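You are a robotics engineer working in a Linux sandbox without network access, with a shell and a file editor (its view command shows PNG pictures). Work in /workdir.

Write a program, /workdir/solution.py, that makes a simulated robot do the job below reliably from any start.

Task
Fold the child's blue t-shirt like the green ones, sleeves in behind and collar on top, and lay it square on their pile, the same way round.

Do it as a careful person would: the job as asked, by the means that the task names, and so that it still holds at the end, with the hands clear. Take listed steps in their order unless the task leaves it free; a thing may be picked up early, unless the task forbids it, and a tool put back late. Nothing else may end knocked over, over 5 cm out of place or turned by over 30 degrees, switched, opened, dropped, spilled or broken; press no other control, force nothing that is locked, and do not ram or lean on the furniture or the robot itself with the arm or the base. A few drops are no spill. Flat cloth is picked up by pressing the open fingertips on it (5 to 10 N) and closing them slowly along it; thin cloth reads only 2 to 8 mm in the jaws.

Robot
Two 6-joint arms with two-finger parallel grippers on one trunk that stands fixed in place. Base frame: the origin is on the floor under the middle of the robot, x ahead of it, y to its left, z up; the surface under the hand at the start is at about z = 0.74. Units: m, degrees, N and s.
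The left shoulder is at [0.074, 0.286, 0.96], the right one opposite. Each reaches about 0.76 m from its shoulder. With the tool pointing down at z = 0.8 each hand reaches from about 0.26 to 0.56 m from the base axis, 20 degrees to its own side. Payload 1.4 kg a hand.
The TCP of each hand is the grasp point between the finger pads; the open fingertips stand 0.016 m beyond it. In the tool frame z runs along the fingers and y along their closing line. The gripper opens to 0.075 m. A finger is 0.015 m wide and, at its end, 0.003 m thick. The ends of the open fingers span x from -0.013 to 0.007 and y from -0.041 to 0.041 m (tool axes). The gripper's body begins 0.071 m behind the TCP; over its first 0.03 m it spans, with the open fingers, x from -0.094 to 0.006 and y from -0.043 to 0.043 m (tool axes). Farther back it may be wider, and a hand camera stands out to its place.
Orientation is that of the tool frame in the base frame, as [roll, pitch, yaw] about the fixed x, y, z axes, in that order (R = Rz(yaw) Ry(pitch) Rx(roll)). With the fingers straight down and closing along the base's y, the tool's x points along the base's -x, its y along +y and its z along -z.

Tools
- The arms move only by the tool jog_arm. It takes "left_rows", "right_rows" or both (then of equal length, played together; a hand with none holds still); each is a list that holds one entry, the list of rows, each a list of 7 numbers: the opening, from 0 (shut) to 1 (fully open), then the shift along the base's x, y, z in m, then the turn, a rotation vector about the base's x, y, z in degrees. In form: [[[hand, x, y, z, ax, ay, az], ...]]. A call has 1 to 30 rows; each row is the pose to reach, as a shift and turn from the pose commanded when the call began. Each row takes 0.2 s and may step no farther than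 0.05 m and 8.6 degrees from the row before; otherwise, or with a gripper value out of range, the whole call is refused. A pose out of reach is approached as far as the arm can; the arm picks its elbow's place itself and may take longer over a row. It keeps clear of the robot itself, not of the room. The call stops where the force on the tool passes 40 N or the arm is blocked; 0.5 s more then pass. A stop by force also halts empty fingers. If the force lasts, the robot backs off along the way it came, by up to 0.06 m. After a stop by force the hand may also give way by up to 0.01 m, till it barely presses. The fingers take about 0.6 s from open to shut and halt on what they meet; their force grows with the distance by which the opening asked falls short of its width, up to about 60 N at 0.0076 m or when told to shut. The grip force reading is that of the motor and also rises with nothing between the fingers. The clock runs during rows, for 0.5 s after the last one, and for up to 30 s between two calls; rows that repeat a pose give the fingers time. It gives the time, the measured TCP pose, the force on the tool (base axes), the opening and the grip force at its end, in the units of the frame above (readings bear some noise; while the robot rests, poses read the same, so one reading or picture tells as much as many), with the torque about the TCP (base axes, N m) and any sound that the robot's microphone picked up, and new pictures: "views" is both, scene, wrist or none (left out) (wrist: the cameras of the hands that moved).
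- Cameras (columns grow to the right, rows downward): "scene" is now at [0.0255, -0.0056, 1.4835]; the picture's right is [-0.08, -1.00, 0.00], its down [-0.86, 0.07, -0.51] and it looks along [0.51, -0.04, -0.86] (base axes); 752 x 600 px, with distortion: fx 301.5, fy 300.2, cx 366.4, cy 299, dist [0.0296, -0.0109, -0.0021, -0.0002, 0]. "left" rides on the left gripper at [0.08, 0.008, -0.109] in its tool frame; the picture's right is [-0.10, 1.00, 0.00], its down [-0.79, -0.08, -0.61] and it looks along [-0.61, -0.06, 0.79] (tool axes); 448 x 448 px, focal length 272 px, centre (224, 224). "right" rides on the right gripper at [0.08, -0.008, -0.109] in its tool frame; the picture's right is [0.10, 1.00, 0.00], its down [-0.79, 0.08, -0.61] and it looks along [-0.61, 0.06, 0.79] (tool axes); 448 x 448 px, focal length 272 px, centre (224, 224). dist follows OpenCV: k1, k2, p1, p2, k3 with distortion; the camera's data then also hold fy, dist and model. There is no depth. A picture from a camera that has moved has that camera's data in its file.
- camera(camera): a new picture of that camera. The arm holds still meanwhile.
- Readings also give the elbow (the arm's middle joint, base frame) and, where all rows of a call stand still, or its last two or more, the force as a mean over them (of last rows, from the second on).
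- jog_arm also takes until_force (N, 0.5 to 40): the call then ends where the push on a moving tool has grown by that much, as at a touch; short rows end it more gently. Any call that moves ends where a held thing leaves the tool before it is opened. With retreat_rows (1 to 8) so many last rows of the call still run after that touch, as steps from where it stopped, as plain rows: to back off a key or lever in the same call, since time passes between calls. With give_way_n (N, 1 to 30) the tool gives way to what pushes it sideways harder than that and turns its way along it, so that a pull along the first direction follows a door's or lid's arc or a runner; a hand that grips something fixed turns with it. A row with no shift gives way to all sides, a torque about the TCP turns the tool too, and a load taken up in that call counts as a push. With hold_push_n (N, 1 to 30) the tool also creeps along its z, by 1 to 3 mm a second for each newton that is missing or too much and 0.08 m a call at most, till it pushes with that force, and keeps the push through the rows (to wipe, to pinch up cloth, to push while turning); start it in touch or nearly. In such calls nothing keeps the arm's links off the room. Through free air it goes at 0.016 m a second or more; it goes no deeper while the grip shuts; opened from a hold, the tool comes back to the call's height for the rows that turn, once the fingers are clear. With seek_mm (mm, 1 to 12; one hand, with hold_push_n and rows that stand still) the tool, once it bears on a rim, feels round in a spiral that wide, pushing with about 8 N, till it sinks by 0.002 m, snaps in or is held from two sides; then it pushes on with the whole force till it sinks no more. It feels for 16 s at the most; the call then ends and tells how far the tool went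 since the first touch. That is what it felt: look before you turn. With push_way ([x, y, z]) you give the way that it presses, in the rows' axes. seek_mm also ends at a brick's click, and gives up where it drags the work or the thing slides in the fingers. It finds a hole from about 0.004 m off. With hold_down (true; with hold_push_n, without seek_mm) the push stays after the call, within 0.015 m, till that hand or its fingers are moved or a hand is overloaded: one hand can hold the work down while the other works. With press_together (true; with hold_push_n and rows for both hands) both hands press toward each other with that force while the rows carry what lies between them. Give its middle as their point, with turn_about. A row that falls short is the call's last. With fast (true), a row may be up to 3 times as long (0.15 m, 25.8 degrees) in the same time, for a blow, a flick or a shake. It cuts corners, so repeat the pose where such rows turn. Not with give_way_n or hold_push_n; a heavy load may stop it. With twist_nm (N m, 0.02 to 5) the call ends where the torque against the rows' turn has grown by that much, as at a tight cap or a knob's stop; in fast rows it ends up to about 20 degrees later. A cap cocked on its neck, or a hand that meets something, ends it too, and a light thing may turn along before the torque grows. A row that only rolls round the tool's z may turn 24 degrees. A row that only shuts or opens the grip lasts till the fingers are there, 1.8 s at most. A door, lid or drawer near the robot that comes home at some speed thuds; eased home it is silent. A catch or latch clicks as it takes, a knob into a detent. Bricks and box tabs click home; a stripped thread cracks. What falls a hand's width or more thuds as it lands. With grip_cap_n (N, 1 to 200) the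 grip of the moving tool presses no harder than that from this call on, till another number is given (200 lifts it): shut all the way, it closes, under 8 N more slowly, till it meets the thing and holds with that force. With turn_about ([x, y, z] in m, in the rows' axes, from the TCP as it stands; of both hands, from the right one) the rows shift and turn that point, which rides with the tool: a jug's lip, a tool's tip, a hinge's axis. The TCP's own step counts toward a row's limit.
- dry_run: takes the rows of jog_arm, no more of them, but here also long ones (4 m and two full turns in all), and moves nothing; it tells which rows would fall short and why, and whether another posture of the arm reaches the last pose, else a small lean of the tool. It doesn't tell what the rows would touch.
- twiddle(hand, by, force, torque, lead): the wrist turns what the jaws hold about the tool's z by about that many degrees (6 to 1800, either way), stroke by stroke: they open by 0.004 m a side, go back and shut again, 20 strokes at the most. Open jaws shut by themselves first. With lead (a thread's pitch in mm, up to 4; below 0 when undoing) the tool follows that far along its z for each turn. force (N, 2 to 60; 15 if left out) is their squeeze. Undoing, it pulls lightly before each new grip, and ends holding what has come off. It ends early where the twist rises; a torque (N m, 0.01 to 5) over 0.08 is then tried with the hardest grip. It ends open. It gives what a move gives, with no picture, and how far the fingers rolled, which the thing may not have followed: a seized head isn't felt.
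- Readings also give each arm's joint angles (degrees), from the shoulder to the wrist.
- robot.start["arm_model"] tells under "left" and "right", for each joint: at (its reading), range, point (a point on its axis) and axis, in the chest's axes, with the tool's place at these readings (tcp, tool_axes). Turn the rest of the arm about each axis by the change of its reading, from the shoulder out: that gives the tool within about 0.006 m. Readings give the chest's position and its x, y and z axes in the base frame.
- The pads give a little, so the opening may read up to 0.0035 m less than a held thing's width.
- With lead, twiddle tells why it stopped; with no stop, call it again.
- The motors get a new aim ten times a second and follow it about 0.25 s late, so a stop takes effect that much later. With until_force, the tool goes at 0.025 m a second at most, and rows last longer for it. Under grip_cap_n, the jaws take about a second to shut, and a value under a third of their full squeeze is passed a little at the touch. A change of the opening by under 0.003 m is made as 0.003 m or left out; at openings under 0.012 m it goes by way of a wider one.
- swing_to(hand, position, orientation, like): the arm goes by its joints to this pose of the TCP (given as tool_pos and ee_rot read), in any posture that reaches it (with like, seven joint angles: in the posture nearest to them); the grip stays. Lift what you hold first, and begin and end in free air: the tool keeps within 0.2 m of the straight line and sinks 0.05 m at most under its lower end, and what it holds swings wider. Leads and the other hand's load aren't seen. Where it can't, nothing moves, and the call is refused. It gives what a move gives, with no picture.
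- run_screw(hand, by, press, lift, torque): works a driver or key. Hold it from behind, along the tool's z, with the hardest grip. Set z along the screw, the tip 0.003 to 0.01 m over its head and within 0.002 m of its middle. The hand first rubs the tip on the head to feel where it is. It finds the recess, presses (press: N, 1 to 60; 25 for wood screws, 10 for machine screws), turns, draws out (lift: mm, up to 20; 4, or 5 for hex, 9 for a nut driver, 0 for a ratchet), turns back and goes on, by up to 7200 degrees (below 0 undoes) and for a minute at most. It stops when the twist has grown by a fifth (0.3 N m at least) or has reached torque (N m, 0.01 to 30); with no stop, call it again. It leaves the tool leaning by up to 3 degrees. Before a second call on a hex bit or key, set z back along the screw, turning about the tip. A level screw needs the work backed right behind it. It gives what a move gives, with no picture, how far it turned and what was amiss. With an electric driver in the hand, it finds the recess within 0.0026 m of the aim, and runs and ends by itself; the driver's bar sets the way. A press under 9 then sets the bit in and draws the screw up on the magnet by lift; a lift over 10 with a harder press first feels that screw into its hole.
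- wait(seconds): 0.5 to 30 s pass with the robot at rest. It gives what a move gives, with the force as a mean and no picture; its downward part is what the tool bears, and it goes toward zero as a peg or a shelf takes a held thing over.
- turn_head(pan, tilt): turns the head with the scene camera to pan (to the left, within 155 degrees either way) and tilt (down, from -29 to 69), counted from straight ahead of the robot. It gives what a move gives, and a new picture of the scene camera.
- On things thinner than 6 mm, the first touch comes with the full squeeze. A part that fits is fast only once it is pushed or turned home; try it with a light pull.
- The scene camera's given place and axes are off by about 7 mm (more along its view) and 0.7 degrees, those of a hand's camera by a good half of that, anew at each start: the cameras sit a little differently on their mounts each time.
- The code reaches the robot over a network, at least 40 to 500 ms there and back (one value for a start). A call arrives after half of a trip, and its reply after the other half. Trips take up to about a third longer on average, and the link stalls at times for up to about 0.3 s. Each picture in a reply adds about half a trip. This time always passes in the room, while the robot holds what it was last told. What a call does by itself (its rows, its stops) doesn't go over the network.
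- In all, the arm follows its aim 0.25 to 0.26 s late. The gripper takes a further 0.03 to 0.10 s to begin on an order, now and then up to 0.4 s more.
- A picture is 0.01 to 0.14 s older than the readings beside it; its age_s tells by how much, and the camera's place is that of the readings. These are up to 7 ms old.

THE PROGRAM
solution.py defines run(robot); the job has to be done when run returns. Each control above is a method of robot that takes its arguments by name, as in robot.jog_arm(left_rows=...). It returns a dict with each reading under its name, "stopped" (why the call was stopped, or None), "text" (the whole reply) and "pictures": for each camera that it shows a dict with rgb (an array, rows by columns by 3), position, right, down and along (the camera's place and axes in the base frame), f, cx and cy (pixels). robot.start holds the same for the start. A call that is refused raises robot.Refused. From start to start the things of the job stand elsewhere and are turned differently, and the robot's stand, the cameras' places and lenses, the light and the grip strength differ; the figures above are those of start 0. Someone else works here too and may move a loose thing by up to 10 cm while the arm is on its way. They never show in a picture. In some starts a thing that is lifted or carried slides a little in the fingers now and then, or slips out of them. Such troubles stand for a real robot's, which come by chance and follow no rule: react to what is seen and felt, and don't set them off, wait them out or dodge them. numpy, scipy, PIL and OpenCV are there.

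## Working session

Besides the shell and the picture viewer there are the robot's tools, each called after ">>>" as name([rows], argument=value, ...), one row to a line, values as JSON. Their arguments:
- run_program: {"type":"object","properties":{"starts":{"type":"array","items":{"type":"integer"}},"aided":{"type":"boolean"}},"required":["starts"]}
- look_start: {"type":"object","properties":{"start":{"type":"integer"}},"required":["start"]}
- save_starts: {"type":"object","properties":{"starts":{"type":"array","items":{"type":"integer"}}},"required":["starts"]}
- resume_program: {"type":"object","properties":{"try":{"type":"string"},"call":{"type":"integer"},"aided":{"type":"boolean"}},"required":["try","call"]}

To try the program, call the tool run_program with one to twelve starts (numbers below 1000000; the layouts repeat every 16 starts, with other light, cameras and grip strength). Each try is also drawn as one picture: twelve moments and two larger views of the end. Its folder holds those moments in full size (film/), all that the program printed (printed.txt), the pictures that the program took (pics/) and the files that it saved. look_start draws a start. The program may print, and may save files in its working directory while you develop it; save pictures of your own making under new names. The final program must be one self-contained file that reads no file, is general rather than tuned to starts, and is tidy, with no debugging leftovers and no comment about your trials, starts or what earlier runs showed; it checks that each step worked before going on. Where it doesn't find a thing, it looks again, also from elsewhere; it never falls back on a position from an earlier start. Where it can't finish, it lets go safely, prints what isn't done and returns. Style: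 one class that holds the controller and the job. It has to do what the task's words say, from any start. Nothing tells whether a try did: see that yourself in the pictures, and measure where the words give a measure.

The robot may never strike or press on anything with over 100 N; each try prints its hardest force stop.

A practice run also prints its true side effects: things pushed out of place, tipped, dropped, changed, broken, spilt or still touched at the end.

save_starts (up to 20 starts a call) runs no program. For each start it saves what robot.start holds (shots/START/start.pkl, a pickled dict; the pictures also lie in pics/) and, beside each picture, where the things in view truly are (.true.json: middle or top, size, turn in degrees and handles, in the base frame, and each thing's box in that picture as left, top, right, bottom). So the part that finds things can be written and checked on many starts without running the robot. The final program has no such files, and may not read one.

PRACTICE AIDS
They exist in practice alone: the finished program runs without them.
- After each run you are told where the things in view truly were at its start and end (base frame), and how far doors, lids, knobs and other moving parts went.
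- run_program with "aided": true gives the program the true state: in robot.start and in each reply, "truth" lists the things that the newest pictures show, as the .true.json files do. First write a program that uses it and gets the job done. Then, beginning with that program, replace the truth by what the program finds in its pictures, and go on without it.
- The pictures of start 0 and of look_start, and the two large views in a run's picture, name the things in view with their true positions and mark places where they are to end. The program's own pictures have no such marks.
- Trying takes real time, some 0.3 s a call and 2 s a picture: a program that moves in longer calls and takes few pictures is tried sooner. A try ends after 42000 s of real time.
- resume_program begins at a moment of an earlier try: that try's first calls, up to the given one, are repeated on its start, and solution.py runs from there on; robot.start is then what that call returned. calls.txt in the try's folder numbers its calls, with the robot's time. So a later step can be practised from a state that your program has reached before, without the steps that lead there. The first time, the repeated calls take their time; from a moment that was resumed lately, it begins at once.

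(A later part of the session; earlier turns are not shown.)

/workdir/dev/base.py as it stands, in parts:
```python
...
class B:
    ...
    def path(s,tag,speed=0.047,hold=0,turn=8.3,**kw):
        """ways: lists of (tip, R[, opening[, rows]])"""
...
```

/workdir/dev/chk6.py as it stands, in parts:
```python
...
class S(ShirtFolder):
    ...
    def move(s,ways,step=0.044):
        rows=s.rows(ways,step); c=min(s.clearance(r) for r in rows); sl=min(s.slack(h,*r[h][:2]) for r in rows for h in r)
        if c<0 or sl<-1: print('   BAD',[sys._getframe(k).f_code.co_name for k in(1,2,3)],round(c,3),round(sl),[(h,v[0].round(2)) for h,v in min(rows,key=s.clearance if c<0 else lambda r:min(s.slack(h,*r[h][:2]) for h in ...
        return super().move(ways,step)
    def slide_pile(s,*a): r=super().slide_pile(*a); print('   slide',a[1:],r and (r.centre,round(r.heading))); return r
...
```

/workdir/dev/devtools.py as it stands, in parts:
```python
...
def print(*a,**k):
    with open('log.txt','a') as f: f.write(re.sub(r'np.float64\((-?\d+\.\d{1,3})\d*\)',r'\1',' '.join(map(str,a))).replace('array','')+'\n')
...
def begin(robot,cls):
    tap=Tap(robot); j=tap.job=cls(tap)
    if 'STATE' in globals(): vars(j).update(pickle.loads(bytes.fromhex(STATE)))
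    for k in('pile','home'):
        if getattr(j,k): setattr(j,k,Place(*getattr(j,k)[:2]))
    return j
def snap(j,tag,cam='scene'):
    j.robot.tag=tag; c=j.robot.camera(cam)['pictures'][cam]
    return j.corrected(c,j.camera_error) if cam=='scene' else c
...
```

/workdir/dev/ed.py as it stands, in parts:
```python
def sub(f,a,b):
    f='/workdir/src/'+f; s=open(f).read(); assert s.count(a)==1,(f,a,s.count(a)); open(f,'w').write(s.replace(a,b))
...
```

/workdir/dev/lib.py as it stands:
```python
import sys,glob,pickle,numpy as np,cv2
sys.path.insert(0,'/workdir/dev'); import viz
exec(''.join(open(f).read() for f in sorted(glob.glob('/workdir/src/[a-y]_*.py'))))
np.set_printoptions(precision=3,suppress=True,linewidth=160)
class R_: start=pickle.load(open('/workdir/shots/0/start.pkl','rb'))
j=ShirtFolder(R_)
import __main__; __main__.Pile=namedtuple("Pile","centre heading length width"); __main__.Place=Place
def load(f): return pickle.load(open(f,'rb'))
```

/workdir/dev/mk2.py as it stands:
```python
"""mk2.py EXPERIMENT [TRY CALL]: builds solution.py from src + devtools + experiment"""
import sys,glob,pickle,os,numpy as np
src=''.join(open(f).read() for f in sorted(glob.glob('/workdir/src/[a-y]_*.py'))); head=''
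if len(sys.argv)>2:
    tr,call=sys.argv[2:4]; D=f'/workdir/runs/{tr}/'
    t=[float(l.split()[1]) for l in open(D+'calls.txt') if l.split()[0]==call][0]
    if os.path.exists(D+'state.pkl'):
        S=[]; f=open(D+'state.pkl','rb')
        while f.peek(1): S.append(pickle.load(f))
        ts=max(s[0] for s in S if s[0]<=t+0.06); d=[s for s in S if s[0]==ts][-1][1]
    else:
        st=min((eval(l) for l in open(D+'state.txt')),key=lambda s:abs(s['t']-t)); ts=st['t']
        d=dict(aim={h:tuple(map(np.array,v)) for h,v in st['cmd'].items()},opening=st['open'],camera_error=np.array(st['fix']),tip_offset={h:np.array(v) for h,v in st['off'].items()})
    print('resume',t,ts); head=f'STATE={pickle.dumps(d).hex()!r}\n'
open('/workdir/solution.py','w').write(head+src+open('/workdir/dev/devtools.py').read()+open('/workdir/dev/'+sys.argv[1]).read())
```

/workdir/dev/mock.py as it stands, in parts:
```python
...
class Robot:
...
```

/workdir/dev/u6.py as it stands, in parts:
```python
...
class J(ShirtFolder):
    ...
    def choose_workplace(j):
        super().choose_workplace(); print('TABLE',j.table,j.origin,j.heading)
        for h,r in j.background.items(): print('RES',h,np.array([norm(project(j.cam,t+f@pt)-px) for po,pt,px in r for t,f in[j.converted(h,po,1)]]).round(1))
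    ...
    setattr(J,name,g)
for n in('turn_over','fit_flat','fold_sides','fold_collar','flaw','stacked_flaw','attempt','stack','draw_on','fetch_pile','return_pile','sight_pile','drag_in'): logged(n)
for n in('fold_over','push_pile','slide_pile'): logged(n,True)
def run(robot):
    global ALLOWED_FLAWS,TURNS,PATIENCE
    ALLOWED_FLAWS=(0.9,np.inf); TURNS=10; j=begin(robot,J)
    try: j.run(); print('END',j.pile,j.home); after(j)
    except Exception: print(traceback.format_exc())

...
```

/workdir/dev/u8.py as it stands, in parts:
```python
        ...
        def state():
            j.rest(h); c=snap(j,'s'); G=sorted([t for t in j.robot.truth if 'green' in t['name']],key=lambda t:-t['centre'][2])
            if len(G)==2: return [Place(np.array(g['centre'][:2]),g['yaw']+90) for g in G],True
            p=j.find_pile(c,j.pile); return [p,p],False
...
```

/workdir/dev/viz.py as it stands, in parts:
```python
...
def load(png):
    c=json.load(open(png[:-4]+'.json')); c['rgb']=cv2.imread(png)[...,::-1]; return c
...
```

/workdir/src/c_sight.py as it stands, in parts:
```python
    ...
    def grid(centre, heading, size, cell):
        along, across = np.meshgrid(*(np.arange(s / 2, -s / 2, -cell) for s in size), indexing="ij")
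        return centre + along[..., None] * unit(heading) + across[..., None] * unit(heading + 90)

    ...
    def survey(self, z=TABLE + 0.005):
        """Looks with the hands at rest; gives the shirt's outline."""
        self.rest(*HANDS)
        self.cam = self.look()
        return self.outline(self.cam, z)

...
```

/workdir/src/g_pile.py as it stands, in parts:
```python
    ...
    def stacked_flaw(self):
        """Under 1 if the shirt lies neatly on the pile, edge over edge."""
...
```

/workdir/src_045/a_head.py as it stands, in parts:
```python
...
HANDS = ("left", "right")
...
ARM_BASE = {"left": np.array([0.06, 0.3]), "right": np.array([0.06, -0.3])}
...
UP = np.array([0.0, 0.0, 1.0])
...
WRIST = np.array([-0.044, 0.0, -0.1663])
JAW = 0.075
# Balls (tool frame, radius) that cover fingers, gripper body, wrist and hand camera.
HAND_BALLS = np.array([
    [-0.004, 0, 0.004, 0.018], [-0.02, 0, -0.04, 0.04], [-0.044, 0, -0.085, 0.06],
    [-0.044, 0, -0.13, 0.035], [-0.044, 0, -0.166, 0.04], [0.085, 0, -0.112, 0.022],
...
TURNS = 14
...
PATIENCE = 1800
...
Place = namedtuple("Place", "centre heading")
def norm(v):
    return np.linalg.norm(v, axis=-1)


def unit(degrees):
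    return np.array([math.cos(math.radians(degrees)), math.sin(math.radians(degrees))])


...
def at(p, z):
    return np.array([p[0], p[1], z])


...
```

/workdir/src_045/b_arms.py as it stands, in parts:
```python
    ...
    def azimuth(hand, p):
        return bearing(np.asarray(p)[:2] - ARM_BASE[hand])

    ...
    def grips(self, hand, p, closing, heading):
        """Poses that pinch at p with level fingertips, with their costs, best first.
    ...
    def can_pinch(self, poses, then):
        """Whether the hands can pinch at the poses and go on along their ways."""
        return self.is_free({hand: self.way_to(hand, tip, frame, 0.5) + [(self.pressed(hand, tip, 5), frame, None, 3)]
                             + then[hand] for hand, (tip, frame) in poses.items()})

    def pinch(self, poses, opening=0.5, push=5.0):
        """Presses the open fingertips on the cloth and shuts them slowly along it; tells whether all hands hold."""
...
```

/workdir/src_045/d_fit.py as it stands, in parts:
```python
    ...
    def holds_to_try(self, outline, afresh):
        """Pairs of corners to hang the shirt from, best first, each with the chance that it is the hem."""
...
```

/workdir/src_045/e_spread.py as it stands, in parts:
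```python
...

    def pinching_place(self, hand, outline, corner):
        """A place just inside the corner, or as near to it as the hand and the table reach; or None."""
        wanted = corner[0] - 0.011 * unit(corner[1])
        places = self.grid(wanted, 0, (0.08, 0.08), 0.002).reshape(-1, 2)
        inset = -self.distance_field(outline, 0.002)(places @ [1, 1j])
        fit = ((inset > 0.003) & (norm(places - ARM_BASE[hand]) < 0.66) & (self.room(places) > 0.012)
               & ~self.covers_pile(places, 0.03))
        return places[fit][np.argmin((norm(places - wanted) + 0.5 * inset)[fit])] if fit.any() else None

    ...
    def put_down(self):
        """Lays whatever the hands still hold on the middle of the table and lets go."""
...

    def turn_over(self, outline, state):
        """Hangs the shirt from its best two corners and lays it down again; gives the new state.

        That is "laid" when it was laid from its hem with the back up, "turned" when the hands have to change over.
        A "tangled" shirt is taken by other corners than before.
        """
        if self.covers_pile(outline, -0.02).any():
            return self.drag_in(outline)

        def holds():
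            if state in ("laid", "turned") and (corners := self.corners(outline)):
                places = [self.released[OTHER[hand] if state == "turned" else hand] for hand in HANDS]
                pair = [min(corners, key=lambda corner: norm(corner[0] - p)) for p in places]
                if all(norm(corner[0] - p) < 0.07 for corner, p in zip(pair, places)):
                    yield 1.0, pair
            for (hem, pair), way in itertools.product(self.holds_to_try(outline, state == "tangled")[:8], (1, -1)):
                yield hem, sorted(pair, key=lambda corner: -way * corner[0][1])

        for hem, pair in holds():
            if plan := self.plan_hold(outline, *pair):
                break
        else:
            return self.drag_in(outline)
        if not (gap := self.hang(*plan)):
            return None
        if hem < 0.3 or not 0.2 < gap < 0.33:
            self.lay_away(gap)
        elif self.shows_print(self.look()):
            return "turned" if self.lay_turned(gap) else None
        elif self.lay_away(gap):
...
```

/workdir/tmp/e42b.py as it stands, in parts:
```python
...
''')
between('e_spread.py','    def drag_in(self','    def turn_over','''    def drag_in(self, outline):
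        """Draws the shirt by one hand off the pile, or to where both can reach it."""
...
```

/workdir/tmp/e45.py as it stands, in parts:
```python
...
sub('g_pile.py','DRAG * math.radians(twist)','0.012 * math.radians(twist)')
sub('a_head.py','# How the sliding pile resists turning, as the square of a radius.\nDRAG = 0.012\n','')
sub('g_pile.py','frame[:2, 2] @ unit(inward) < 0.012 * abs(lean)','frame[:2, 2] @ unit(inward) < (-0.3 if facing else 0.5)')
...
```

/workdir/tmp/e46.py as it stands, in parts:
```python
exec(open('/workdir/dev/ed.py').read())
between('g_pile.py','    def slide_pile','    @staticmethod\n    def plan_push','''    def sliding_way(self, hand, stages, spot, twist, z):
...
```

```bash
cd /workdir; python - <<'E'
exec(open('dev/ed.py').read())
sub('a_head.py','JAW = 0.075\n','JAW = 0.075\n# How far from its base an arm pinches well.\nREACH = 0.66\n')
sub('e_spread.py','''    def pinching_place(self, hand, outline, corner):''','''    def pinching_place(self, hand, outline, corner, window=0.08):''')
sub('e_spread.py','''self.grid(wanted, 0, (0.08, 0.08), 0.002)''','''self.grid(wanted, 0, (window, window), 0.002)''')
sub('e_spread.py','''ARM_BASE[hand]) < 0.66)''','''ARM_BASE[hand]) < REACH)''')
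sub('e_spread.py','''    def turn_over(self, outline, state):
        """Hangs the shirt from its best two corners and lays it down again; gives the new state.

        That is "laid" when it was laid from its hem with the back up, "turned" when the hands have to change over.
        A "tangled" shirt is taken by other corners than before.
        """''','''    def draw_near(self, outline, pair):
        """Draws in those of the two corners that lie a little out of reach; tells whether it tried."""
        poses, ways, ends = {}, {}, {}
        for hand, corner in zip(HANDS, pair):
            beyond, out = norm(corner[0] - ARM_BASE[hand]) - REACH, self.azimuth(hand, corner[0])
            ends[hand] = corner[0] - max(beyond, 0) * unit(out)
            if (p := self.pinching_place(hand, outline, corner, 0.2)) is None:
                return False
            for _, (tip, frame) in self.grips(hand, p, out + 90, out)[:int(beyond > 0.028)]:
                poses[hand] = (tip, frame)
                ways[hand] = [(tip + 0.015 * UP, frame), (tip + at(-(beyond + 0.01) * unit(out), 0.015), frame)]
        if not poses or not self.can_pinch(poses, ways):
            return False
        if self.pinch(poses, 0.4):
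            self.move(ways, 0.025)
        self.put_down()
        self.released = ends
        return True

    def turn_over(self, outline, state):
        """Hangs the shirt from its best two corners and lays it down again; gives the new state.

        That is "laid" when it was laid from its hem with the back up, "turned" when the hands have to change over,
        "near" when its hem was only drawn into reach. A "tangled" shirt is taken by other corners than before.
        """''')
sub('e_spread.py','''if state in ("laid", "turned") and''','''if state in ("laid", "turned", "near") and''')
sub('e_spread.py','''        for hem, pair in holds():
            if plan''','''        for hem, pair in holds():
            if hem > 0.5 and state != "near" and self.draw_near(outline, pair):
                return "near"
            if plan''')
E
grep -A3 "^FIT_FLAT" runs/042_*/log.txt | grep plan | cut -c1-150; cat dev/chk6.py; cat dev/end.py dev/pm.py
```

```text
runs/042_start85/log.txt-   plan [0.764 0.233] [ 0.677 -0.006] True [0, 1] [0.031, 0.022]
runs/042_start85/log.txt-   plan [0.792 0.217] [0.679 0.012] False [0, 1] [0.006, 0.032]
runs/042_start85/log.txt-   plan [0.792 0.217] [0.679 0.012] False [0, 1] [0.006, 0.032]
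runs/042_start85/log.txt-   plan [0.679 0.012] [0.792 0.217] False [1, 0] [0.032, 0.006]
runs/042_start85/log.txt-   plan [0.783 0.258] [ 0.646 -0.006] False [0, 1] [0.027, 0.022]
runs/042_start85/log.txt-   plan [0.466 0.416] [0.329 0.011] True [3, 2] [0.044, 0.007]
runs/042_start85/log.txt-   plan [0.779 0.249] [ 0.661 -0.009] False [0, 1] [0.02, 0.002]
runs/042_start85/log.txt-   plan [0.779 0.249] [ 0.661 -0.009] False [0, 1] [0.02, 0.002]
runs/042_start85/log.txt-   plan [ 0.661 -0.009] [0.779 0.249] False [1, 0] [0.002, 0.02]
runs/042_start89/log.txt-   plan [0.709 0.148] [ 0.702 -0.149] True [0, 1] [0.003, 0.027]
runs/042_start89/log.txt-   plan [0.713 0.142] [ 0.694 -0.151] True [0, 1] [0.026, 0.043]
runs/042_start93/log.txt-   plan [0.707 0.148] [ 0.689 -0.146] True [0, 1] [0.033, 0.027]
runs/042_start93/log.txt-   plan [0.699 0.147] [ 0.699 -0.14 ] True [0, 1] [0.047, 0.03]
runs/042_start93/log.txt-   plan [0.474 0.194] [ 0.489 -0.204] True [3, 2] [0.075, 0.085]
runs/042_start93/log.txt-   plan [0.452 0.251] [0.718 0.167] False [0, 1] [0.007, 0.023]
runs/042_start93/log.txt-   plan [0.718 0.167] [0.452 0.251] False [1, 0] [0.023, 0.007]
runs/042_start93/log.txt-   plan [0.452 0.251] [0.724 0.13 ] False [0, 1] [0.007, 0.027]
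runs/042_start94/log.txt-   plan [0.747 0.145] [ 0.705 -0.148] True [0, 1] [0.018, 0.015]
runs/042_start94/log.txt-   plan [0.694 0.152] [ 0.696 -0.15 ] True [0, 1] [0.037, 0.032]
runs/042_start94/log.txt-   plan [ 0.7   -0.145] [ 0.455 -0.154] False [1, 2] [0.034, 0.042]
"""kinematic check of every motion with made-up outlines"""
import sys,time; sys.path.insert(0,'/workdir/dev'); from lib import *; import mock
PILES=[(0.497,-0.509),(0.137,-0.625),(0.497,-0.482),(0.537,-0.32),(0.49,-0.297),(0.67,-0.06),(0.505,-0.413),(0.48,-0.357),(0.503,-0.494),(0.462,-0.37),(0.451,-0.463),(0.421,-0.469),(0.536,-0.441),(0.538,-0.224),(0.424,-0.464),(0.498,-0.471)]
H=[-76,-134,-81,-96,-93,-16,-108,-86,-92,-86,-85,-88,-117,-66,-77,-72]
class S(ShirtFolder):
    O=None; top=False
    def has_moved(s,c): return False
    def find_pile(s,c,e=None): return e
    def outline(s,c,z=0): return s.O
    def plan_hold(s,a,b): return super().plan_hold(s.O if s.real else np.array([[0.1,-.5],[.9,-.5],[.9,.5],[.1,.5]]),a,b)
    def blue(s,c): return np.full(c['rgb'].shape[:2],s.top)
    def move(s,ways,step=0.044):
        rows=s.rows(ways,step); c=min(s.clearance(r) for r in rows); sl=min(s.slack(h,*r[h][:2]) for r in rows for h in r)
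        if c<0 or sl<-1: print('   BAD',[sys._getframe(k).f_code.co_name for k in(1,2,3)],round(c,3),round(sl),[(h,v[0].round(2)) for h,v in min(rows,key=s.clearance if c<0 else lambda r:min(s.slack(h,*r[h][:2]) for h in r)).items()])
        return super().move(ways,step)
    def slide_pile(s,*a): r=super().slide_pile(*a); print('   slide',a[1:],r and (r.centre,round(r.heading))); return r
    def push_pile(s,*a): t=time.time(); r=super().push_pile(*a); print('   push',r and (r.centre,round(r.heading)),round(time.time()-t,1)); return r
mock.base.slack=lambda *a:0
for lay in map(int,sys.argv[1:]):
    pic=load([f for f in sorted(glob.glob('/workdir/runs/03[3459]_*/p001*')) if int(f.split('start')[1][:2])%16==lay][-1])
    r=mock.Robot(0,lambda s,c:pic); s=S(r); s.O=j.outline(pic); s.survey(); s.table=j.find_table(pic,s.O.mean(axis=0)); s.choose_workplace()
    s.home=s.pile=Place(np.array(PILES[lay]),H[lay]+90.); print('LAYOUT',lay,s.origin,s.heading); print(' park',s.park_pile()); s.survey()
    K=viz.keys(pic); s.real=True
    if lay in(1,5):
      for (hem, pair), way in itertools.product(s.holds_to_try(s.O,False)[:3], (1, -1)):
        pair=sorted(pair, key=lambda corner: -way * corner[0][1]); print('   hold',round(hem,2),pair[0][0],pair[1][0],bool(s.plan_hold(*pair)))
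      print('   hem',K[:2])
    s.real=False
    def hang(gap):
        s.move({h:[(*w[0],0.0)] for h,w in s.both([(s.front+[0.08,0],HANG,90,gap)]).items()})
    for gap in(0.45,0.28): hang(gap); print(' lay',gap); s.lay_away(gap); print('   rehold',bool(s.plan_hold(*[(s.released[h]+0.02*unit(s.heading+45*SIDE[h]),s.heading+45*SIDE[h]) for h in HANDS])))
    hang(0.28); print(' turned'); s.lay_turned(0.28); R=s.released; sd=-1 if lay==1 else 1
    print('   swap',R,bool(s.plan_hold(*[(R[OTHER[h]]+0.012*unit(o),o) for h in HANDS for o in[-45*sd if R[OTHER[h]][0]>0.5 else -135*sd]])))
    s.O=s.resample(np.array([s.spot(*p) for p in (PATTERN-[PATTERN[0,0],0])*[0.985,1.02]]),400)
    for side,sl in itertools.product((1,-1),(False,True)):
        p,q=s.flap(s.O,s.origin,s.heading,side,sl); print(' flap',p,q,s.fold_over(s.spot(*p),s.spot(*q),s.heading,0 if sl else 0.015),[(h,(v-s.origin)@axes(s.heading)) for h,v in s.released.items() if norm(v-s.spot(*q))<0.07][-1:]); s.survey()
    s.O=s.resample(np.array([s.spot(*p) for p in ((0,0.05),(0.022,0.094),(0.42,0.094),(0.42,-0.094),(0.022,-0.094),(0,-0.05))]),400); print(' collar',s.fold_collar(s.O,0)); s.survey()
    s.O=s.resample(np.array([s.spot(*p) for p in ((0.19,0.094),(0.41,0.094),(0.41,-0.094),(0.19,-0.094))]),400); print(' stack',s.stack(s.heading))
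    s.top=True; print(' return',s.return_pile(),s.home,round(r.st['t']))
"""end.py RUN: the true end states"""
import sys,glob; exec(open('/workdir/dev/lib.py').read())
for d in sorted(glob.glob(f'/workdir/runs/{sys.argv[1]}_*')):
    F=sorted(glob.glob(d+'/p*scene*.pkl'))
    if not F: continue
    c0,c=load(F[0]),load(F[-1])
    G0=[t for t in c0['truth'] if 'green' in t['name']]; G=[t for t in c['truth'] if 'green' in t['name']]; B=[t for t in c['truth'] if 'blue' in t['name']]
    if not G or not B: print(d[-7:],'no truth'); continue
    B=B[0]; g=G[0]; A=axes(g['yaw']+90); loc=lambda P:np.round((np.array(P)[...,:2]-g['centre'][:2])@A*1000).astype(int).tolist()
    print(d[-7:],'corners',sorted(loc(B['corners'])),'neck',loc(B['neck']),'ctr',loc(B['centre']),'top',B['top_z'],B['lies_open'],'| greens',[(round(float(norm(np.array(a['centre'][:2])-b['centre'][:2]))*1000),wrap(a['yaw']-b['yaw'])) for a,b in zip(G,G0)],'low',loc(G[-1]['centre']),G[-1]['yaw']-g['yaw'])
"""pm.py RUN N [starts]: pile moves, predicted and seen"""
import sys,glob,re
num=lambda s:[float(x) for x in re.findall(r'-?\d+\.?\d*(?:e-?\d+)?',s)]
f=lambda v:'(%d,%d,%d)'%(v[0]*1000,v[1]*1000,v[2])
for d in sorted(glob.glob(f'/workdir/runs/{sys.argv[1]}_*')):
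    if len(sys.argv)>3 and d.split('start')[-1] not in sys.argv[3:]: continue
    print('==',d[-7:]); pend=None; n=0; last=tr=mv=''
    for l in open(d+'/log.txt'):
        if l.startswith('   pic'): v=num(l.split(']]')[-1])[2:]; tr=''.join(f(v[k:k+3]) for k in range(0,len(v),3))
        elif l.startswith(('slide_pile','push_pile')): mv=l.split('|')[-1][0]+(' STOP' if 'STOP' in l else '')
        elif l.startswith(('SLIDE_PILE','PUSH_PILE')): a,b=l.rsplit('] ',1) if l.strip().endswith('None') else l.split('] Place'); pend=f"{l[:5]} {mv} {last} goal {f(num(a))} exp {f(num(b)) if 'None' not in b else None}"; mv=''
        elif l.startswith('SIGHT_PILE'):
            last=f(num(l))
            if pend and n<int(sys.argv[2]): print(' ',pend,'seen',last,'true',tr); n+=1
            pend=None
```

```bash
cd /workdir; python - <<'E'
s=open('dev/u6.py').read(); head=s[:s.index('def run(robot)')].replace("'drag_in')","'drag_in','draw_near')")
open('dev/hdr.py','w').write(head)
open('dev/v1.py','w').write(head+'''
def push(j,goal):
    j.stacked_flaw(); return j.slide_pile(goal,0.025)
J.push_pile=push
def run(robot):
    global ALLOWED_FLAWS,TURNS,PATIENCE
    ALLOWED_FLAWS=(np.inf,); TURNS=11; j=begin(robot,J)
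    try: j.run(); print('END',j.pile,j.home); j.stacked_flaw(); snap(j,'end')
    except Exception: print(traceback.format_exc())
''')
E
python dev/mk2.py v1.py; sed -i 's/    def blue(s,c): return.*/    def is_loaded(s,c,p): return s.top/' dev/chk6.py; timeout 500 python dev/chk6.py 5 2>&1 | tail -30
python - <<'E'
import sys; sys.path.insert(0,'/workdir/dev'); from lib import *; import mock
class S(ShirtFolder):
    def has_moved(s,c): return False
mock.base.slack=lambda *a:0
for n in(44,48,121,128):
    pic=load(f'/workdir/runs/042_start85/p{n:03d}_scene_spread.pkl'); r=mock.Robot(0,lambda s,c:pic); s=S(r); s.table=pic['table']; s.choose_workplace(); s.pile=Place(*pic['pile']); O=s.survey()
    hem,pair=s.holds_to_try(O,False)[0]; pair=sorted(pair,key=lambda c:-c[0][1]); print(hem,pair,s.draw_near(O,pair),s.released)
E
```

```text
   slide () (array([0.635, 0.44 ]), 59)
   slide () (array([0.563, 0.59 ]), -8)
   slide () (array([0.517, 0.629]), -23)
 park True
   hold 0.0 [0.337 0.3  ] [0.585 0.245] False
   hold 0.0 [0.585 0.245] [0.337 0.3  ] False
   hold 0.0 [0.601 0.276] [0.374 0.181] True
   hold 0.0 [0.374 0.181] [0.601 0.276] False
   hold 0.0 [0.337 0.3  ] [0.561 0.203] True
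   hold 0.0 [0.561 0.203] [0.337 0.3  ] False
   hem [[0.477 0.247 0.741]
 [0.411 0.257 0.741]]
 lay 0.45
   rehold False
 lay 0.28
   rehold True
 turned
   swap {'left': array([0.373, 0.041]), 'right': array([0.605, 0.089])} True
 flap [0.403 0.148] [0.403 0.039] True [('left', array([0.393, 0.039]))]
 flap [0.093 0.232] [ 0.058 -0.036] True [('left', array([ 0.058, -0.036]))]
 flap [ 0.402 -0.148] [ 0.402 -0.039] True [('right', array([ 0.344, -0.075]))]
 flap [ 0.128 -0.215] [0.093 0.018] True [('left', array([0.093, 0.018]))]
 collar -22.61962076410517
   slide () (array([0.347, 0.277]), -23)
   BAD ['carry', 'draw_on', 'stack'] -0.0 6 [('left', array([0.28, 0.39, 0.79])), ('right', array([0.22, 0.25, 0.79]))]
   BAD ['let_go', 'draw_on', 'stack'] -0.0 17 [('left', array([0.28, 0.39, 0.79])), ('right', array([0.22, 0.25, 0.79]))]
 stack True
   push (array([0.347, 0.19 ]), 3) 1.4
   push (array([ 0.669, -0.062]), 60) 0.8
 return True Place(centre=array([ 0.67, -0.06]), heading=74.0) 242
0.5606944143040602 [(array([0.762, 0.198]), -19.022757158790135), (array([ 0.677, -0.006]), -50.84809448869009)] True {'left': array([0.713, 0.205]), 'right': array([ 0.656, -0.016])}
0.4027758809521653 [(array([0.792, 0.217]), -7.302717625097377), (array([0.679, 0.012]), -36.003327276715865)] True {'left': array([0.716, 0.226]), 'right': array([ 0.649, -0.003])}
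1.6864316595065263e-48 [(array([0.466, 0.416]), 92.97113915477809), (array([0.329, 0.011]), -121.95234484178447)] False {'left': array([0., 0.]), 'right': array([0., 0.])}
0.7440663209477796 [(array([0.779, 0.249]), 12.274484807769458), (array([ 0.661, -0.009]), -62.66911488368154)] True {'left': array([0.718, 0.254]), 'right': array([ 0.654, -0.012])}
```

>>> run_program(starts=[96,97,98,99,101,103,106,107,108,109,113,117], aided=true)

```text
start 96: the program ran to its end; ended at 406 s after 170 calls; force stops 0; side effects: none; picture: runs/046_start96/film.png
truly, at the start (base frame, m): blue t-shirt middle [0.461, -0.023, 0.766], its own corners (two of the hem, then the upper outer ends) [[0.478, -0.031, 0.741], [0.449, 0.029, 0.741], [0.431, 0.067, 0.745], [0.52, -0.102, 0.741]], the middle of its top edge [0.471, 0.092, 0.741], 24% lying open
truly, at the end (base frame, m): blue t-shirt middle [0.486, -0.53, 0.793], its own corners (two of the hem, then the upper outer ends) [[0.515, -0.486, 0.796], [0.569, -0.547, 0.797], [0.519, -0.588, 0.791], [0.486, -0.398, 0.787]], the middle of its top edge [0.608, -0.527, 0.78], 26% lying open; folded green t-shirt middle [0.483, -0.49, 0.771], turned -70.0 degrees; folded green t-shirt middle [0.481, -0.485, 0.75], turned -73.0 degrees

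start 97: the program ran to its end; ended at 529 s after 235 calls; force stops 0; side effects: none; picture: runs/046_start97/film.png
truly, at the start (base frame, m): blue t-shirt middle [0.412, -0.279, 0.766], its own corners (two of the hem, then the upper outer ends) [[0.421, -0.296, 0.741], [0.435, -0.23, 0.741], [0.443, -0.189, 0.745], [0.412, -0.378, 0.741]], the middle of its top edge [0.49, -0.194, 0.741], 24% lying open; folded green t-shirt middle [0.137, -0.625, 0.771], turned -134.0 degrees; folded green t-shirt middle [0.138, -0.622, 0.75], turned -137.0 degrees
truly, at the end (base frame, m): blue t-shirt middle [0.509, -0.293, 0.746], its own corners (two of the hem, then the upper outer ends) [[0.637, -0.065, 0.749], [0.691, -0.274, 0.742], [0.502, -0.447, 0.741], [0.336, -0.163, 0.741]], the middle of its top edge [0.35, -0.401, 0.742], 83% lying open; folded green t-shirt middle [0.137, -0.625, 0.771], turned -134.0 degrees; folded green t-shirt middle [0.138, -0.622, 0.75], turned -137.0 degrees

start 98: the program ran to its end; ended at 298 s after 167 calls; force stops 0; side effects: none; picture: runs/046_start98/film.png
truly, at the start (base frame, m): blue t-shirt middle [0.554, -0.13, 0.766], its own corners (two of the hem, then the upper outer ends) [[0.568, -0.143, 0.741], [0.559, -0.077, 0.741], [0.553, -0.035, 0.745], [0.586, -0.224, 0.741]], the middle of its top edge [0.599, -0.024, 0.741], 24% lying open; folded green t-shirt middle [0.497, -0.482, 0.771], turned -81.0 degrees; folded green t-shirt middle [0.497, -0.474, 0.75], turned -84.0 degrees
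truly, at the end (base frame, m): blue t-shirt middle [0.478, -0.479, 0.793], its own corners (two of the hem, then the upper outer ends) [[0.539, -0.443, 0.787], [0.538, -0.509, 0.789], [0.502, -0.571, 0.8], [0.523, -0.476, 0.795]], the middle of its top edge [0.598, -0.452, 0.783], 31% lying open; folded green t-shirt middle [0.493, -0.472, 0.771], turned -79.0 degrees; folded green t-shirt middle [0.492, -0.463, 0.75], turned -82.0 degrees

start 99: the program ran to its end; ended at 389 s after 185 calls; force stops 0; side effects: none; picture: runs/046_start99/film.png
truly, at the start (base frame, m): blue t-shirt middle [0.488, 0.094, 0.766], its own corners (two of the hem, then the upper outer ends) [[0.507, 0.095, 0.741], [0.452, 0.134, 0.741], [0.418, 0.158, 0.745], [0.579, 0.054, 0.741]], the middle of its top edge [0.441, 0.199, 0.741], 24% lying open; folded green t-shirt middle [0.537, -0.32, 0.771], turned -96.0 degrees; folded green t-shirt middle [0.536, -0.322, 0.75], turned -98.0 degrees
truly, at the end (base frame, m): blue t-shirt middle [0.531, -0.343, 0.79], its own corners (two of the hem, then the upper outer ends) [[0.582, -0.312, 0.789], [0.597, -0.353, 0.799], [0.558, -0.391, 0.783], [0.524, -0.216, 0.788]], the middle of its top edge [0.642, -0.384, 0.757], 26% lying open

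start 101: the program ran to its end; ended at 458 s after 210 calls; force stops 0; side effects: none; picture: runs/046_start101/film.png
truly, at the start (base frame, m): blue t-shirt middle [0.461, 0.237, 0.766], its own corners (two of the hem, then the upper outer ends) [[0.477, 0.247, 0.741], [0.411, 0.257, 0.741], [0.369, 0.263, 0.745], [0.56, 0.242, 0.741]], the middle of its top edge [0.372, 0.31, 0.741], 24% lying open
truly, at the end (base frame, m): blue t-shirt middle [0.661, -0.029, 0.794], its own corners (two of the hem, then the upper outer ends) [[0.635, 0.054, 0.791], [0.673, 0.022, 0.787], [0.721, 0.013, 0.802], [0.565, -0.033, 0.798]], the middle of its top edge [0.644, 0.079, 0.768], 30% lying open

start 103: the program ran to its end; ended at 308 s after 171 calls; force stops 0; side effects: none; picture: runs/046_start103/film.png
truly, at the start (base frame, m): blue t-shirt middle [0.445, -0.035, 0.766], its own corners (two of the hem, then the upper outer ends) [[0.462, -0.044, 0.741], [0.435, 0.018, 0.741], [0.417, 0.056, 0.745], [0.503, -0.116, 0.741]], the middle of its top edge [0.458, 0.079, 0.741], 24% lying open; folded green t-shirt middle [0.48, -0.357, 0.771], turned -86.0 degrees; folded green t-shirt middle [0.481, -0.352, 0.75], turned -89.0 degrees
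truly, at the end (base frame, m): blue t-shirt middle [0.467, -0.373, 0.792], its own corners (two of the hem, then the upper outer ends) [[0.533, -0.366, 0.787], [0.521, -0.405, 0.799], [0.492, -0.422, 0.791], [0.482, -0.409, 0.799]], the middle of its top edge [0.581, -0.419, 0.78], 28% lying open; folded green t-shirt middle [0.475, -0.345, 0.771], turned -95.0 degrees; folded green t-shirt middle [0.477, -0.347, 0.75], turned -97.0 degrees

start 106: the program ran to its end; ended at 376 s after 177 calls; force stops 0; side effects: none; picture: runs/046_start106/film.png
truly, at the start (base frame, m): blue t-shirt middle [0.413, -0.151, 0.766], its own corners (two of the hem, then the upper outer ends) [[0.43, -0.157, 0.741], [0.395, -0.1, 0.741], [0.373, -0.065, 0.745], [0.48, -0.224, 0.741]], the middle of its top edge [0.41, -0.036, 0.741], 24% lying open; folded green t-shirt middle [0.451, -0.463, 0.771], turned -85.0 degrees; folded green t-shirt middle [0.451, -0.457, 0.75], turned -87.0 degrees
truly, at the end (base frame, m): blue t-shirt middle [0.429, -0.506, 0.791], its own corners (two of the hem, then the upper outer ends) [[0.472, -0.503, 0.8], [0.476, -0.503, 0.794], [0.458, -0.547, 0.777], [0.454, -0.554, 0.786]], the middle of its top edge [0.544, -0.544, 0.778], 22% lying open; folded green t-shirt middle [0.445, -0.451, 0.771], turned -88.0 degrees; folded green t-shirt middle [0.449, -0.446, 0.75], turned -89.0 degrees

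start 107: the program ran to its end; ended at 524 s after 235 calls; force stops 0; side effects: none; picture: runs/046_start107/film.png
truly, at the start (base frame, m): blue t-shirt middle [0.527, -0.16, 0.766], its own corners (two of the hem, then the upper outer ends) [[0.546, -0.164, 0.741], [0.504, -0.112, 0.741], [0.478, -0.079, 0.745], [0.603, -0.224, 0.741]], the middle of its top edge [0.511, -0.046, 0.741], 24% lying open; folded green t-shirt middle [0.421, -0.469, 0.771], turned -88.0 degrees; folded green t-shirt middle [0.419, -0.465, 0.75], turned -90.0 degrees
truly, at the end (base frame, m): blue t-shirt middle [0.402, -0.462, 0.794], its own corners (two of the hem, then the upper outer ends) [[0.455, -0.474, 0.787], [0.453, -0.525, 0.788], [0.433, -0.551, 0.797], [0.48, -0.456, 0.79]], the middle of its top edge [0.521, -0.488, 0.784], 31% lying open; folded green t-shirt middle [0.422, -0.454, 0.771], turned -100.0 degrees; folded green t-shirt middle [0.422, -0.455, 0.75], turned -102.0 degrees

start 108: the program ran to its end; ended at 361 s after 171 calls; force stops 0; side effects: none; picture: runs/046_start108/film.png
truly, at the start (base frame, m): blue t-shirt middle [0.433, -0.046, 0.766], its own corners (two of the hem, then the upper outer ends) [[0.452, -0.049, 0.741], [0.407, 0.0, 0.741], [0.378, 0.031, 0.745], [0.513, -0.105, 0.741]], the middle of its top edge [0.409, 0.066, 0.741], 24% lying open; folded green t-shirt middle [0.536, -0.441, 0.771], turned -117.0 degrees; folded green t-shirt middle [0.534, -0.432, 0.75], turned -120.0 degrees
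truly, at the end (base frame, m): blue t-shirt middle [0.52, -0.447, 0.795], its own corners (two of the hem, then the upper outer ends) [[0.604, -0.47, 0.795], [0.581, -0.486, 0.797], [0.559, -0.441, 0.789], [0.512, -0.467, 0.795]], the middle of its top edge [0.601, -0.516, 0.789], 26% lying open; folded green t-shirt middle [0.515, -0.438, 0.771], turned -114.0 degrees; folded green t-shirt middle [0.536, -0.439, 0.75], turned -117.0 degrees

start 109: the program ran to its end; ended at 335 s after 169 calls; force stops 0; side effects: none; picture: runs/046_start109/film.png
truly, at the start (base frame, m): blue t-shirt middle [0.436, 0.221, 0.766], its own corners (two of the hem, then the upper outer ends) [[0.451, 0.21, 0.741], [0.434, 0.275, 0.741], [0.423, 0.316, 0.745], [0.478, 0.132, 0.741]], the middle of its top edge [0.468, 0.332, 0.741], 24% lying open; folded green t-shirt middle [0.538, -0.224, 0.771], turned -66.0 degrees; folded green t-shirt middle [0.535, -0.222, 0.75], turned -69.0 degrees
truly, at the end (base frame, m): blue t-shirt middle [0.51, -0.227, 0.795], its own corners (two of the hem, then the upper outer ends) [[0.551, -0.204, 0.795], [0.588, -0.224, 0.792], [0.536, -0.254, 0.792], [0.477, -0.128, 0.78]], the middle of its top edge [0.617, -0.179, 0.783], 28% lying open

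start 113: the program ran to its end; ended at 484 s after 225 calls; force stops 0; side effects: none; picture: runs/046_start113/film.png
truly, at the start (base frame, m): blue t-shirt middle [0.412, -0.279, 0.766], its own corners (two of the hem, then the upper outer ends) [[0.421, -0.296, 0.741], [0.435, -0.23, 0.741], [0.443, -0.189, 0.745], [0.412, -0.378, 0.741]], the middle of its top edge [0.49, -0.194, 0.741], 24% lying open; folded green t-shirt middle [0.137, -0.625, 0.771], turned -134.0 degrees; folded green t-shirt middle [0.138, -0.622, 0.75], turned -137.0 degrees
truly, at the end (base frame, m): blue t-shirt middle [0.523, -0.289, 0.748], its own corners (two of the hem, then the upper outer ends) [[0.335, -0.162, 0.742], [0.603, -0.082, 0.741], [0.665, -0.297, 0.741], [0.389, -0.421, 0.741]], the middle of its top edge [0.531, -0.437, 0.742], 73% lying open; folded green t-shirt middle [0.137, -0.625, 0.771], turned -134.0 degrees; folded green t-shirt middle [0.138, -0.622, 0.75], turned -137.0 degrees

start 117: the program ran to its end; ended at 558 s after 243 calls; force stops 0; side effects: none; picture: runs/046_start117/film.png
truly, at the start (base frame, m): blue t-shirt middle [0.461, 0.237, 0.766], its own corners (two of the hem, then the upper outer ends) [[0.477, 0.247, 0.741], [0.411, 0.257, 0.741], [0.369, 0.263, 0.745], [0.56, 0.242, 0.741]], the middle of its top edge [0.372, 0.31, 0.741], 24% lying open
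truly, at the end (base frame, m): blue t-shirt middle [0.661, -0.06, 0.794], its own corners (two of the hem, then the upper outer ends) [[0.674, 0.048, 0.791], [0.695, 0.041, 0.797], [0.719, -0.086, 0.79], [0.591, -0.047, 0.796]], the middle of its top edge [0.681, 0.03, 0.8], 27% lying open
```

```bash
cd /workdir; cat > dev/seq.sh <<'E'
for d in runs/$1_*; do echo "${d#runs/}: $(grep -E '^(TURN_OVER|FIT_FLAT|ATTEMPT|DRAG_IN|FLAW|STACKED_FLAW|STACK |FOLD_SIDES  None|FOLD_COLLAR  None|Traceback)' $d/log.txt | sed -E 's/np.float32\(([0-9.]{4})[0-9]*\)/\1/; s/TURN_OVER +/ /; s/FIT_FLAT.*, ([0-9.]+)\)$/[\1]/; s/ATTEMPT +(.{1,4}).*/ |A \1|/; s/DRAG_IN.*/ drag/; s/^FLAW +(.{1,4}).*/ f\1/; s/^STACKED_FLAW +(.{1,4}).*/ s\1/; s/None/-/; s/^STACK +/ stack:/; s/^FOLD/ FOLD/' | tr -d '\n')"; done
E
bash dev/seq.sh 046; python dev/end.py 046; python dev/pm.py 046 12
```

```text
046_start101:  - laid[2.074] near laid[0.964] f0.78 stack:True f1.03 s2.01 f1.02 s2.02 f1.39 s1.39 f1.75 s1.75 |A 2.01| f1.68 s1.70
046_start103:  - turned laid[0.55] f0.70 stack:True f0.59 s0.65 f0.58 s0.58 f1.32 s1.32 |A 0.65| f1.27 s1.27
046_start106:  - turned laid[0.533] f0.62 stack:True f0.78 s0.78 f0.79 s0.87 f1.63 s1.63 f2.03 s2.08 |A 0.78| f2.05 s2.19
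046_start107:  - laid near turned laid[1.160] near - near laid[1.160] laid[1.214] f1.28 stack:True f1.67 s1.67 f1.67 s1.67 |A 1.67| f2.29 s2.29
046_start108:  - turned laid[0.55] f0.70 stack:True f0.54 s2.79 f0.53 s2.89 f1.16 s1.16 |A 2.79| f0.97 s0.97
046_start109:  - turned laid[0.73] f1.67 stack:True f1.51 s1.51 f1.50 s1.50 |A 1.51| f1.92 s1.92
046_start113:  - near turned - - - - - - - - |A -| f7.65 s33.2
046_start117:  - drag - - turned laid[0.59] f1.16 stack:True f1.18 s1.18 f1.17 s1.17 f1.05 s1.05 |A 1.18| f1.47 s1.47
046_start96:  - turned laid[0.82] f1.23 stack:True f0.83 s0.83 f0.84 s0.84 f2.76 s2.76 |A 0.83| f2.35 s2.35
046_start97:  - - turned - - - - - turned laid[1.160] near |A -| f9.05 s35.5
046_start98:  - turned laid[0.75] f0.98 stack:True f1.19 s1.19 f1.19 s1.19 |A -| f2.01 s2.10
046_start99:  - turned laid[0.59] f0.87 stack:True f0.82 s0.87 f0.82 s0.82 f1.71 s1.71 f2.04 s2.04 f2.04 s2.04 |A 0.87| f2.04 s2.22
tart101 no truth
tart103 corners [[-111, -89], [-81, 79], [81, 72], [117, -105]] neck [112, -64] ctr [-6, -29] top 0.832 0.28 | greens [(13, -9.0), (6, -8.0)] low [2, -2] -2.0
tart106 corners [[-114, -109], [-64, 50], [68, -136], [105, -45]] neck [96, -96] ctr [-18, -54] top 0.848 0.22 | greens [(13, -3.0), (11, -2.0)] low [4, 5] -1.0
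tart107 corners [[-116, 84], [-108, -105], [79, 107], [85, -101]] neck [103, -16] ctr [-18, -11] top 0.82 0.31 | greens [(15, -12.0), (10, -12.0)] low [0, -1] -2.0
tart108 corners [[-84, -94], [-75, 94], [90, -109], [108, 73]] neck [110, -36] ctr [8, -6] top 0.821 0.26 | greens [(21, 3.0), (7, 3.0)] low [20, 8] -3.0
tart109 no truth
tart113 corners [[-184, 465], [-42, 729], [55, 306], [227, 539]] neck [153, 409] ctr [44, 510] top 0.782 0.73 | greens [(0, 0.0), (0, 0.0)] low [-1, 3] -3.0
tart117 no truth
start96 corners [[-117, -108], [-70, 65], [76, 33], [94, -128]] neck [105, -78] ctr [-11, -39] top 0.829 0.26 | greens [(24, 6.0), (21, 5.0)] low [0, 5] -3.0
start97 corners [[-180, 427], [-38, 757], [135, 312], [196, 605]] neck [-2, 309] ctr [37, 497] top 0.771 0.83 | greens [(0, 0.0), (0, 0.0)] low [-1, 3] -3.0
start98 corners [[-116, 96], [-106, -98], [78, 108], [100, -81]] neck [107, 0] ctr [-16, -4] top 0.822 0.31 | greens [(11, 2.0), (12, 2.0)] low [1, 9] -3.0
start99 no truth
== tart101
  SLIDE l (677,-54,74) goal (577,587,-21) exp (632,436,59) seen (592,381,56) true 
  SLIDE l (592,381,56) goal (542,600,-21) exp (542,600,-21) seen (531,547,19) true (536,548,11)(529,553,8)
  SLIDE l (531,547,19) goal (525,607,-21) exp (525,607,-21) seen (524,567,-20) true (525,566,-23)(525,571,-26)
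  SLIDE l (524,567,-20) goal (523,607,-21) exp (523,607,-21) seen (503,584,-28) true (505,587,-31)(510,595,-34)
  SLIDE l (503,584,-28) goal (513,611,-21) exp (513,611,-21) seen (502,590,-25) true (504,592,-28)(508,600,-32)
  SLIDE l (512,605,-32) goal (352,202,-6) exp (352,202,-6) seen (333,198,2) true (331,191,3)(324,196,-1)
  SLIDE l (276,198,3) goal (677,-54,74) exp (555,49,50) seen (557,51,34) true 
  SLIDE r (557,51,34) goal (677,-54,74) exp (634,-42,66) seen (639,-34,68) true 
  SLIDE r (639,-34,68) goal (677,-54,74) exp (677,-54,74) seen (673,-40,78) true 
== tart103
  SLIDE r (485,-361,0) goal (378,0,2) exp (378,0,2) seen (361,-6,7) true 
  SLIDE r (363,-12,6) goal (485,-361,0) exp (485,-361,0) seen (470,-299,6) true (457,-286,5)(462,-280,2)
  SLIDE r (470,-299,6) goal (485,-361,0) exp (485,-361,0) seen (486,-361,-4) true (475,-345,-5)(477,-347,-7)
== tart106
  SLIDE r (459,-464,5) goal (390,-28,9) exp (390,-28,9) seen (377,-34,14) true 
  SLIDE r (381,-34,16) goal (459,-465,6) exp (459,-465,6) seen (456,-400,6) true (443,-391,2)(447,-387,0)
  SLIDE r (456,-400,6) goal (459,-465,6) exp (459,-465,6) seen (455,-402,4) true (443,-391,2)(447,-387,0)
  SLIDE r (455,-402,4) goal (459,-465,6) exp (459,-465,6) seen (456,-462,5) true (445,-451,2)(449,-446,1)
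== tart107
  SLIDE r (420,-473,-1) goal (378,11,0) exp (378,11,0) seen (368,2,10) true 
  SLIDE r (368,2,10) goal (420,-474,-1) exp (420,-474,-1) seen (424,-467,-7) true (422,-454,-10)(422,-455,-12)
== tart108
  SLIDE r (543,-442,-26) goal (367,-16,6) exp (367,-16,6) seen (351,-17,10) true 
  SLIDE r (287,-25,6) goal (543,-442,-26) exp (543,-442,-26) seen (583,-444,-11) true (555,-430,-10)
  SLIDE r (583,-444,-11) goal (543,-442,-26) exp (543,-442,-26) seen (538,-458,-28) true (515,-438,-24)(536,-439,-27)
== tart109
  SLIDE r (547,-219,23) goal (547,-390,0) exp (547,-390,0) seen (543,-399,-9) true (532,-403,-8)(531,-405,-10)
  SLIDE r (544,-397,-8) goal (372,16,1) exp (372,16,1) seen (354,9,10) true 
  SLIDE r (358,2,9) goal (547,-220,24) exp (547,-220,24) seen (537,-211,30) true 
== tart113
== tart117
  SLIDE l (676,-54,75) goal (576,587,-21) exp (632,436,59) seen (597,383,58) true 
  SLIDE l (597,383,58) goal (542,600,-21) exp (542,600,-21) seen (534,547,13) true (538,547,6)(531,551,2)
  SLIDE l (534,547,13) goal (525,607,-21) exp (525,607,-21) seen (532,592,-37) true (525,579,-36)(530,586,-39)
  SLIDE l (532,592,-37) goal (523,608,-21) exp (523,608,-21) seen (507,576,-32) true (507,572,-33)(513,580,-36)
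  SLIDE l (507,576,-32) goal (520,609,-21) exp (520,609,-21) seen (509,580,-29) true (509,576,-29)(513,584,-32)
  SLIDE l (509,580,-29) goal (520,609,-21) exp (520,609,-21) seen (510,583,-26) true (511,581,-26)(513,587,-29)
  SLIDE l (510,583,-26) goal (520,609,-21) exp (520,609,-21) seen (521,598,-29) true (517,587,-28)(521,595,-32)
  SLIDE l (523,600,-31) goal (362,268,-22) exp (362,268,-22) seen (345,260,-12) true (342,253,-13)(337,256,-17)
  SLIDE l (349,268,-16) goal (676,-54,74) exp (565,24,48) seen (594,16,57) true 
  SLIDE r (594,16,57) goal (676,-54,74) exp (676,-54,74) seen (682,-38,81) true 
== start96
  SLIDE r (500,-513,16) goal (392,9,2) exp (392,9,2) seen (379,1,-1) true 
  SLIDE r (382,-4,0) goal (499,-514,16) exp (499,-514,16) seen (463,-423,7) true (457,-411,8)(458,-403,5)
  SLIDE r (463,-423,7) goal (499,-514,16) exp (499,-514,16) seen (489,-501,20) true (483,-490,20)(481,-485,17)
== start97
== start98
  SLIDE r (497,-491,8) goal (381,1,2) exp (381,1,2) seen (372,-6,1) true 
  SLIDE r (375,0,0) goal (497,-491,7) exp (497,-491,7) seen (498,-491,11) true (493,-472,11)(492,-463,8)
== start99
  SLIDE r (540,-325,-5) goal (540,-390,0) exp (540,-390,0) seen (537,-390,0) true (535,-386,1)(534,-383,-2)
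  SLIDE r (537,-391,-2) goal (391,30,-5) exp (391,30,-5) seen (378,22,-3) true 
  SLIDE r (379,17,-4) goal (540,-325,-6) exp (540,-325,-6) seen (520,-290,-11) true 
  SLIDE r (520,-290,-11) goal (540,-325,-6) exp (540,-325,-6) seen (519,-292,-14) true 
  SLIDE r (519,-292,-14) goal (540,-325,-6) exp (540,-325,-6) seen (521,-287,-9) true 
  SLIDE r (521,-287,-9) goal (540,-325,-6) exp (540,-325,-6) seen (531,-319,-3) true 
```

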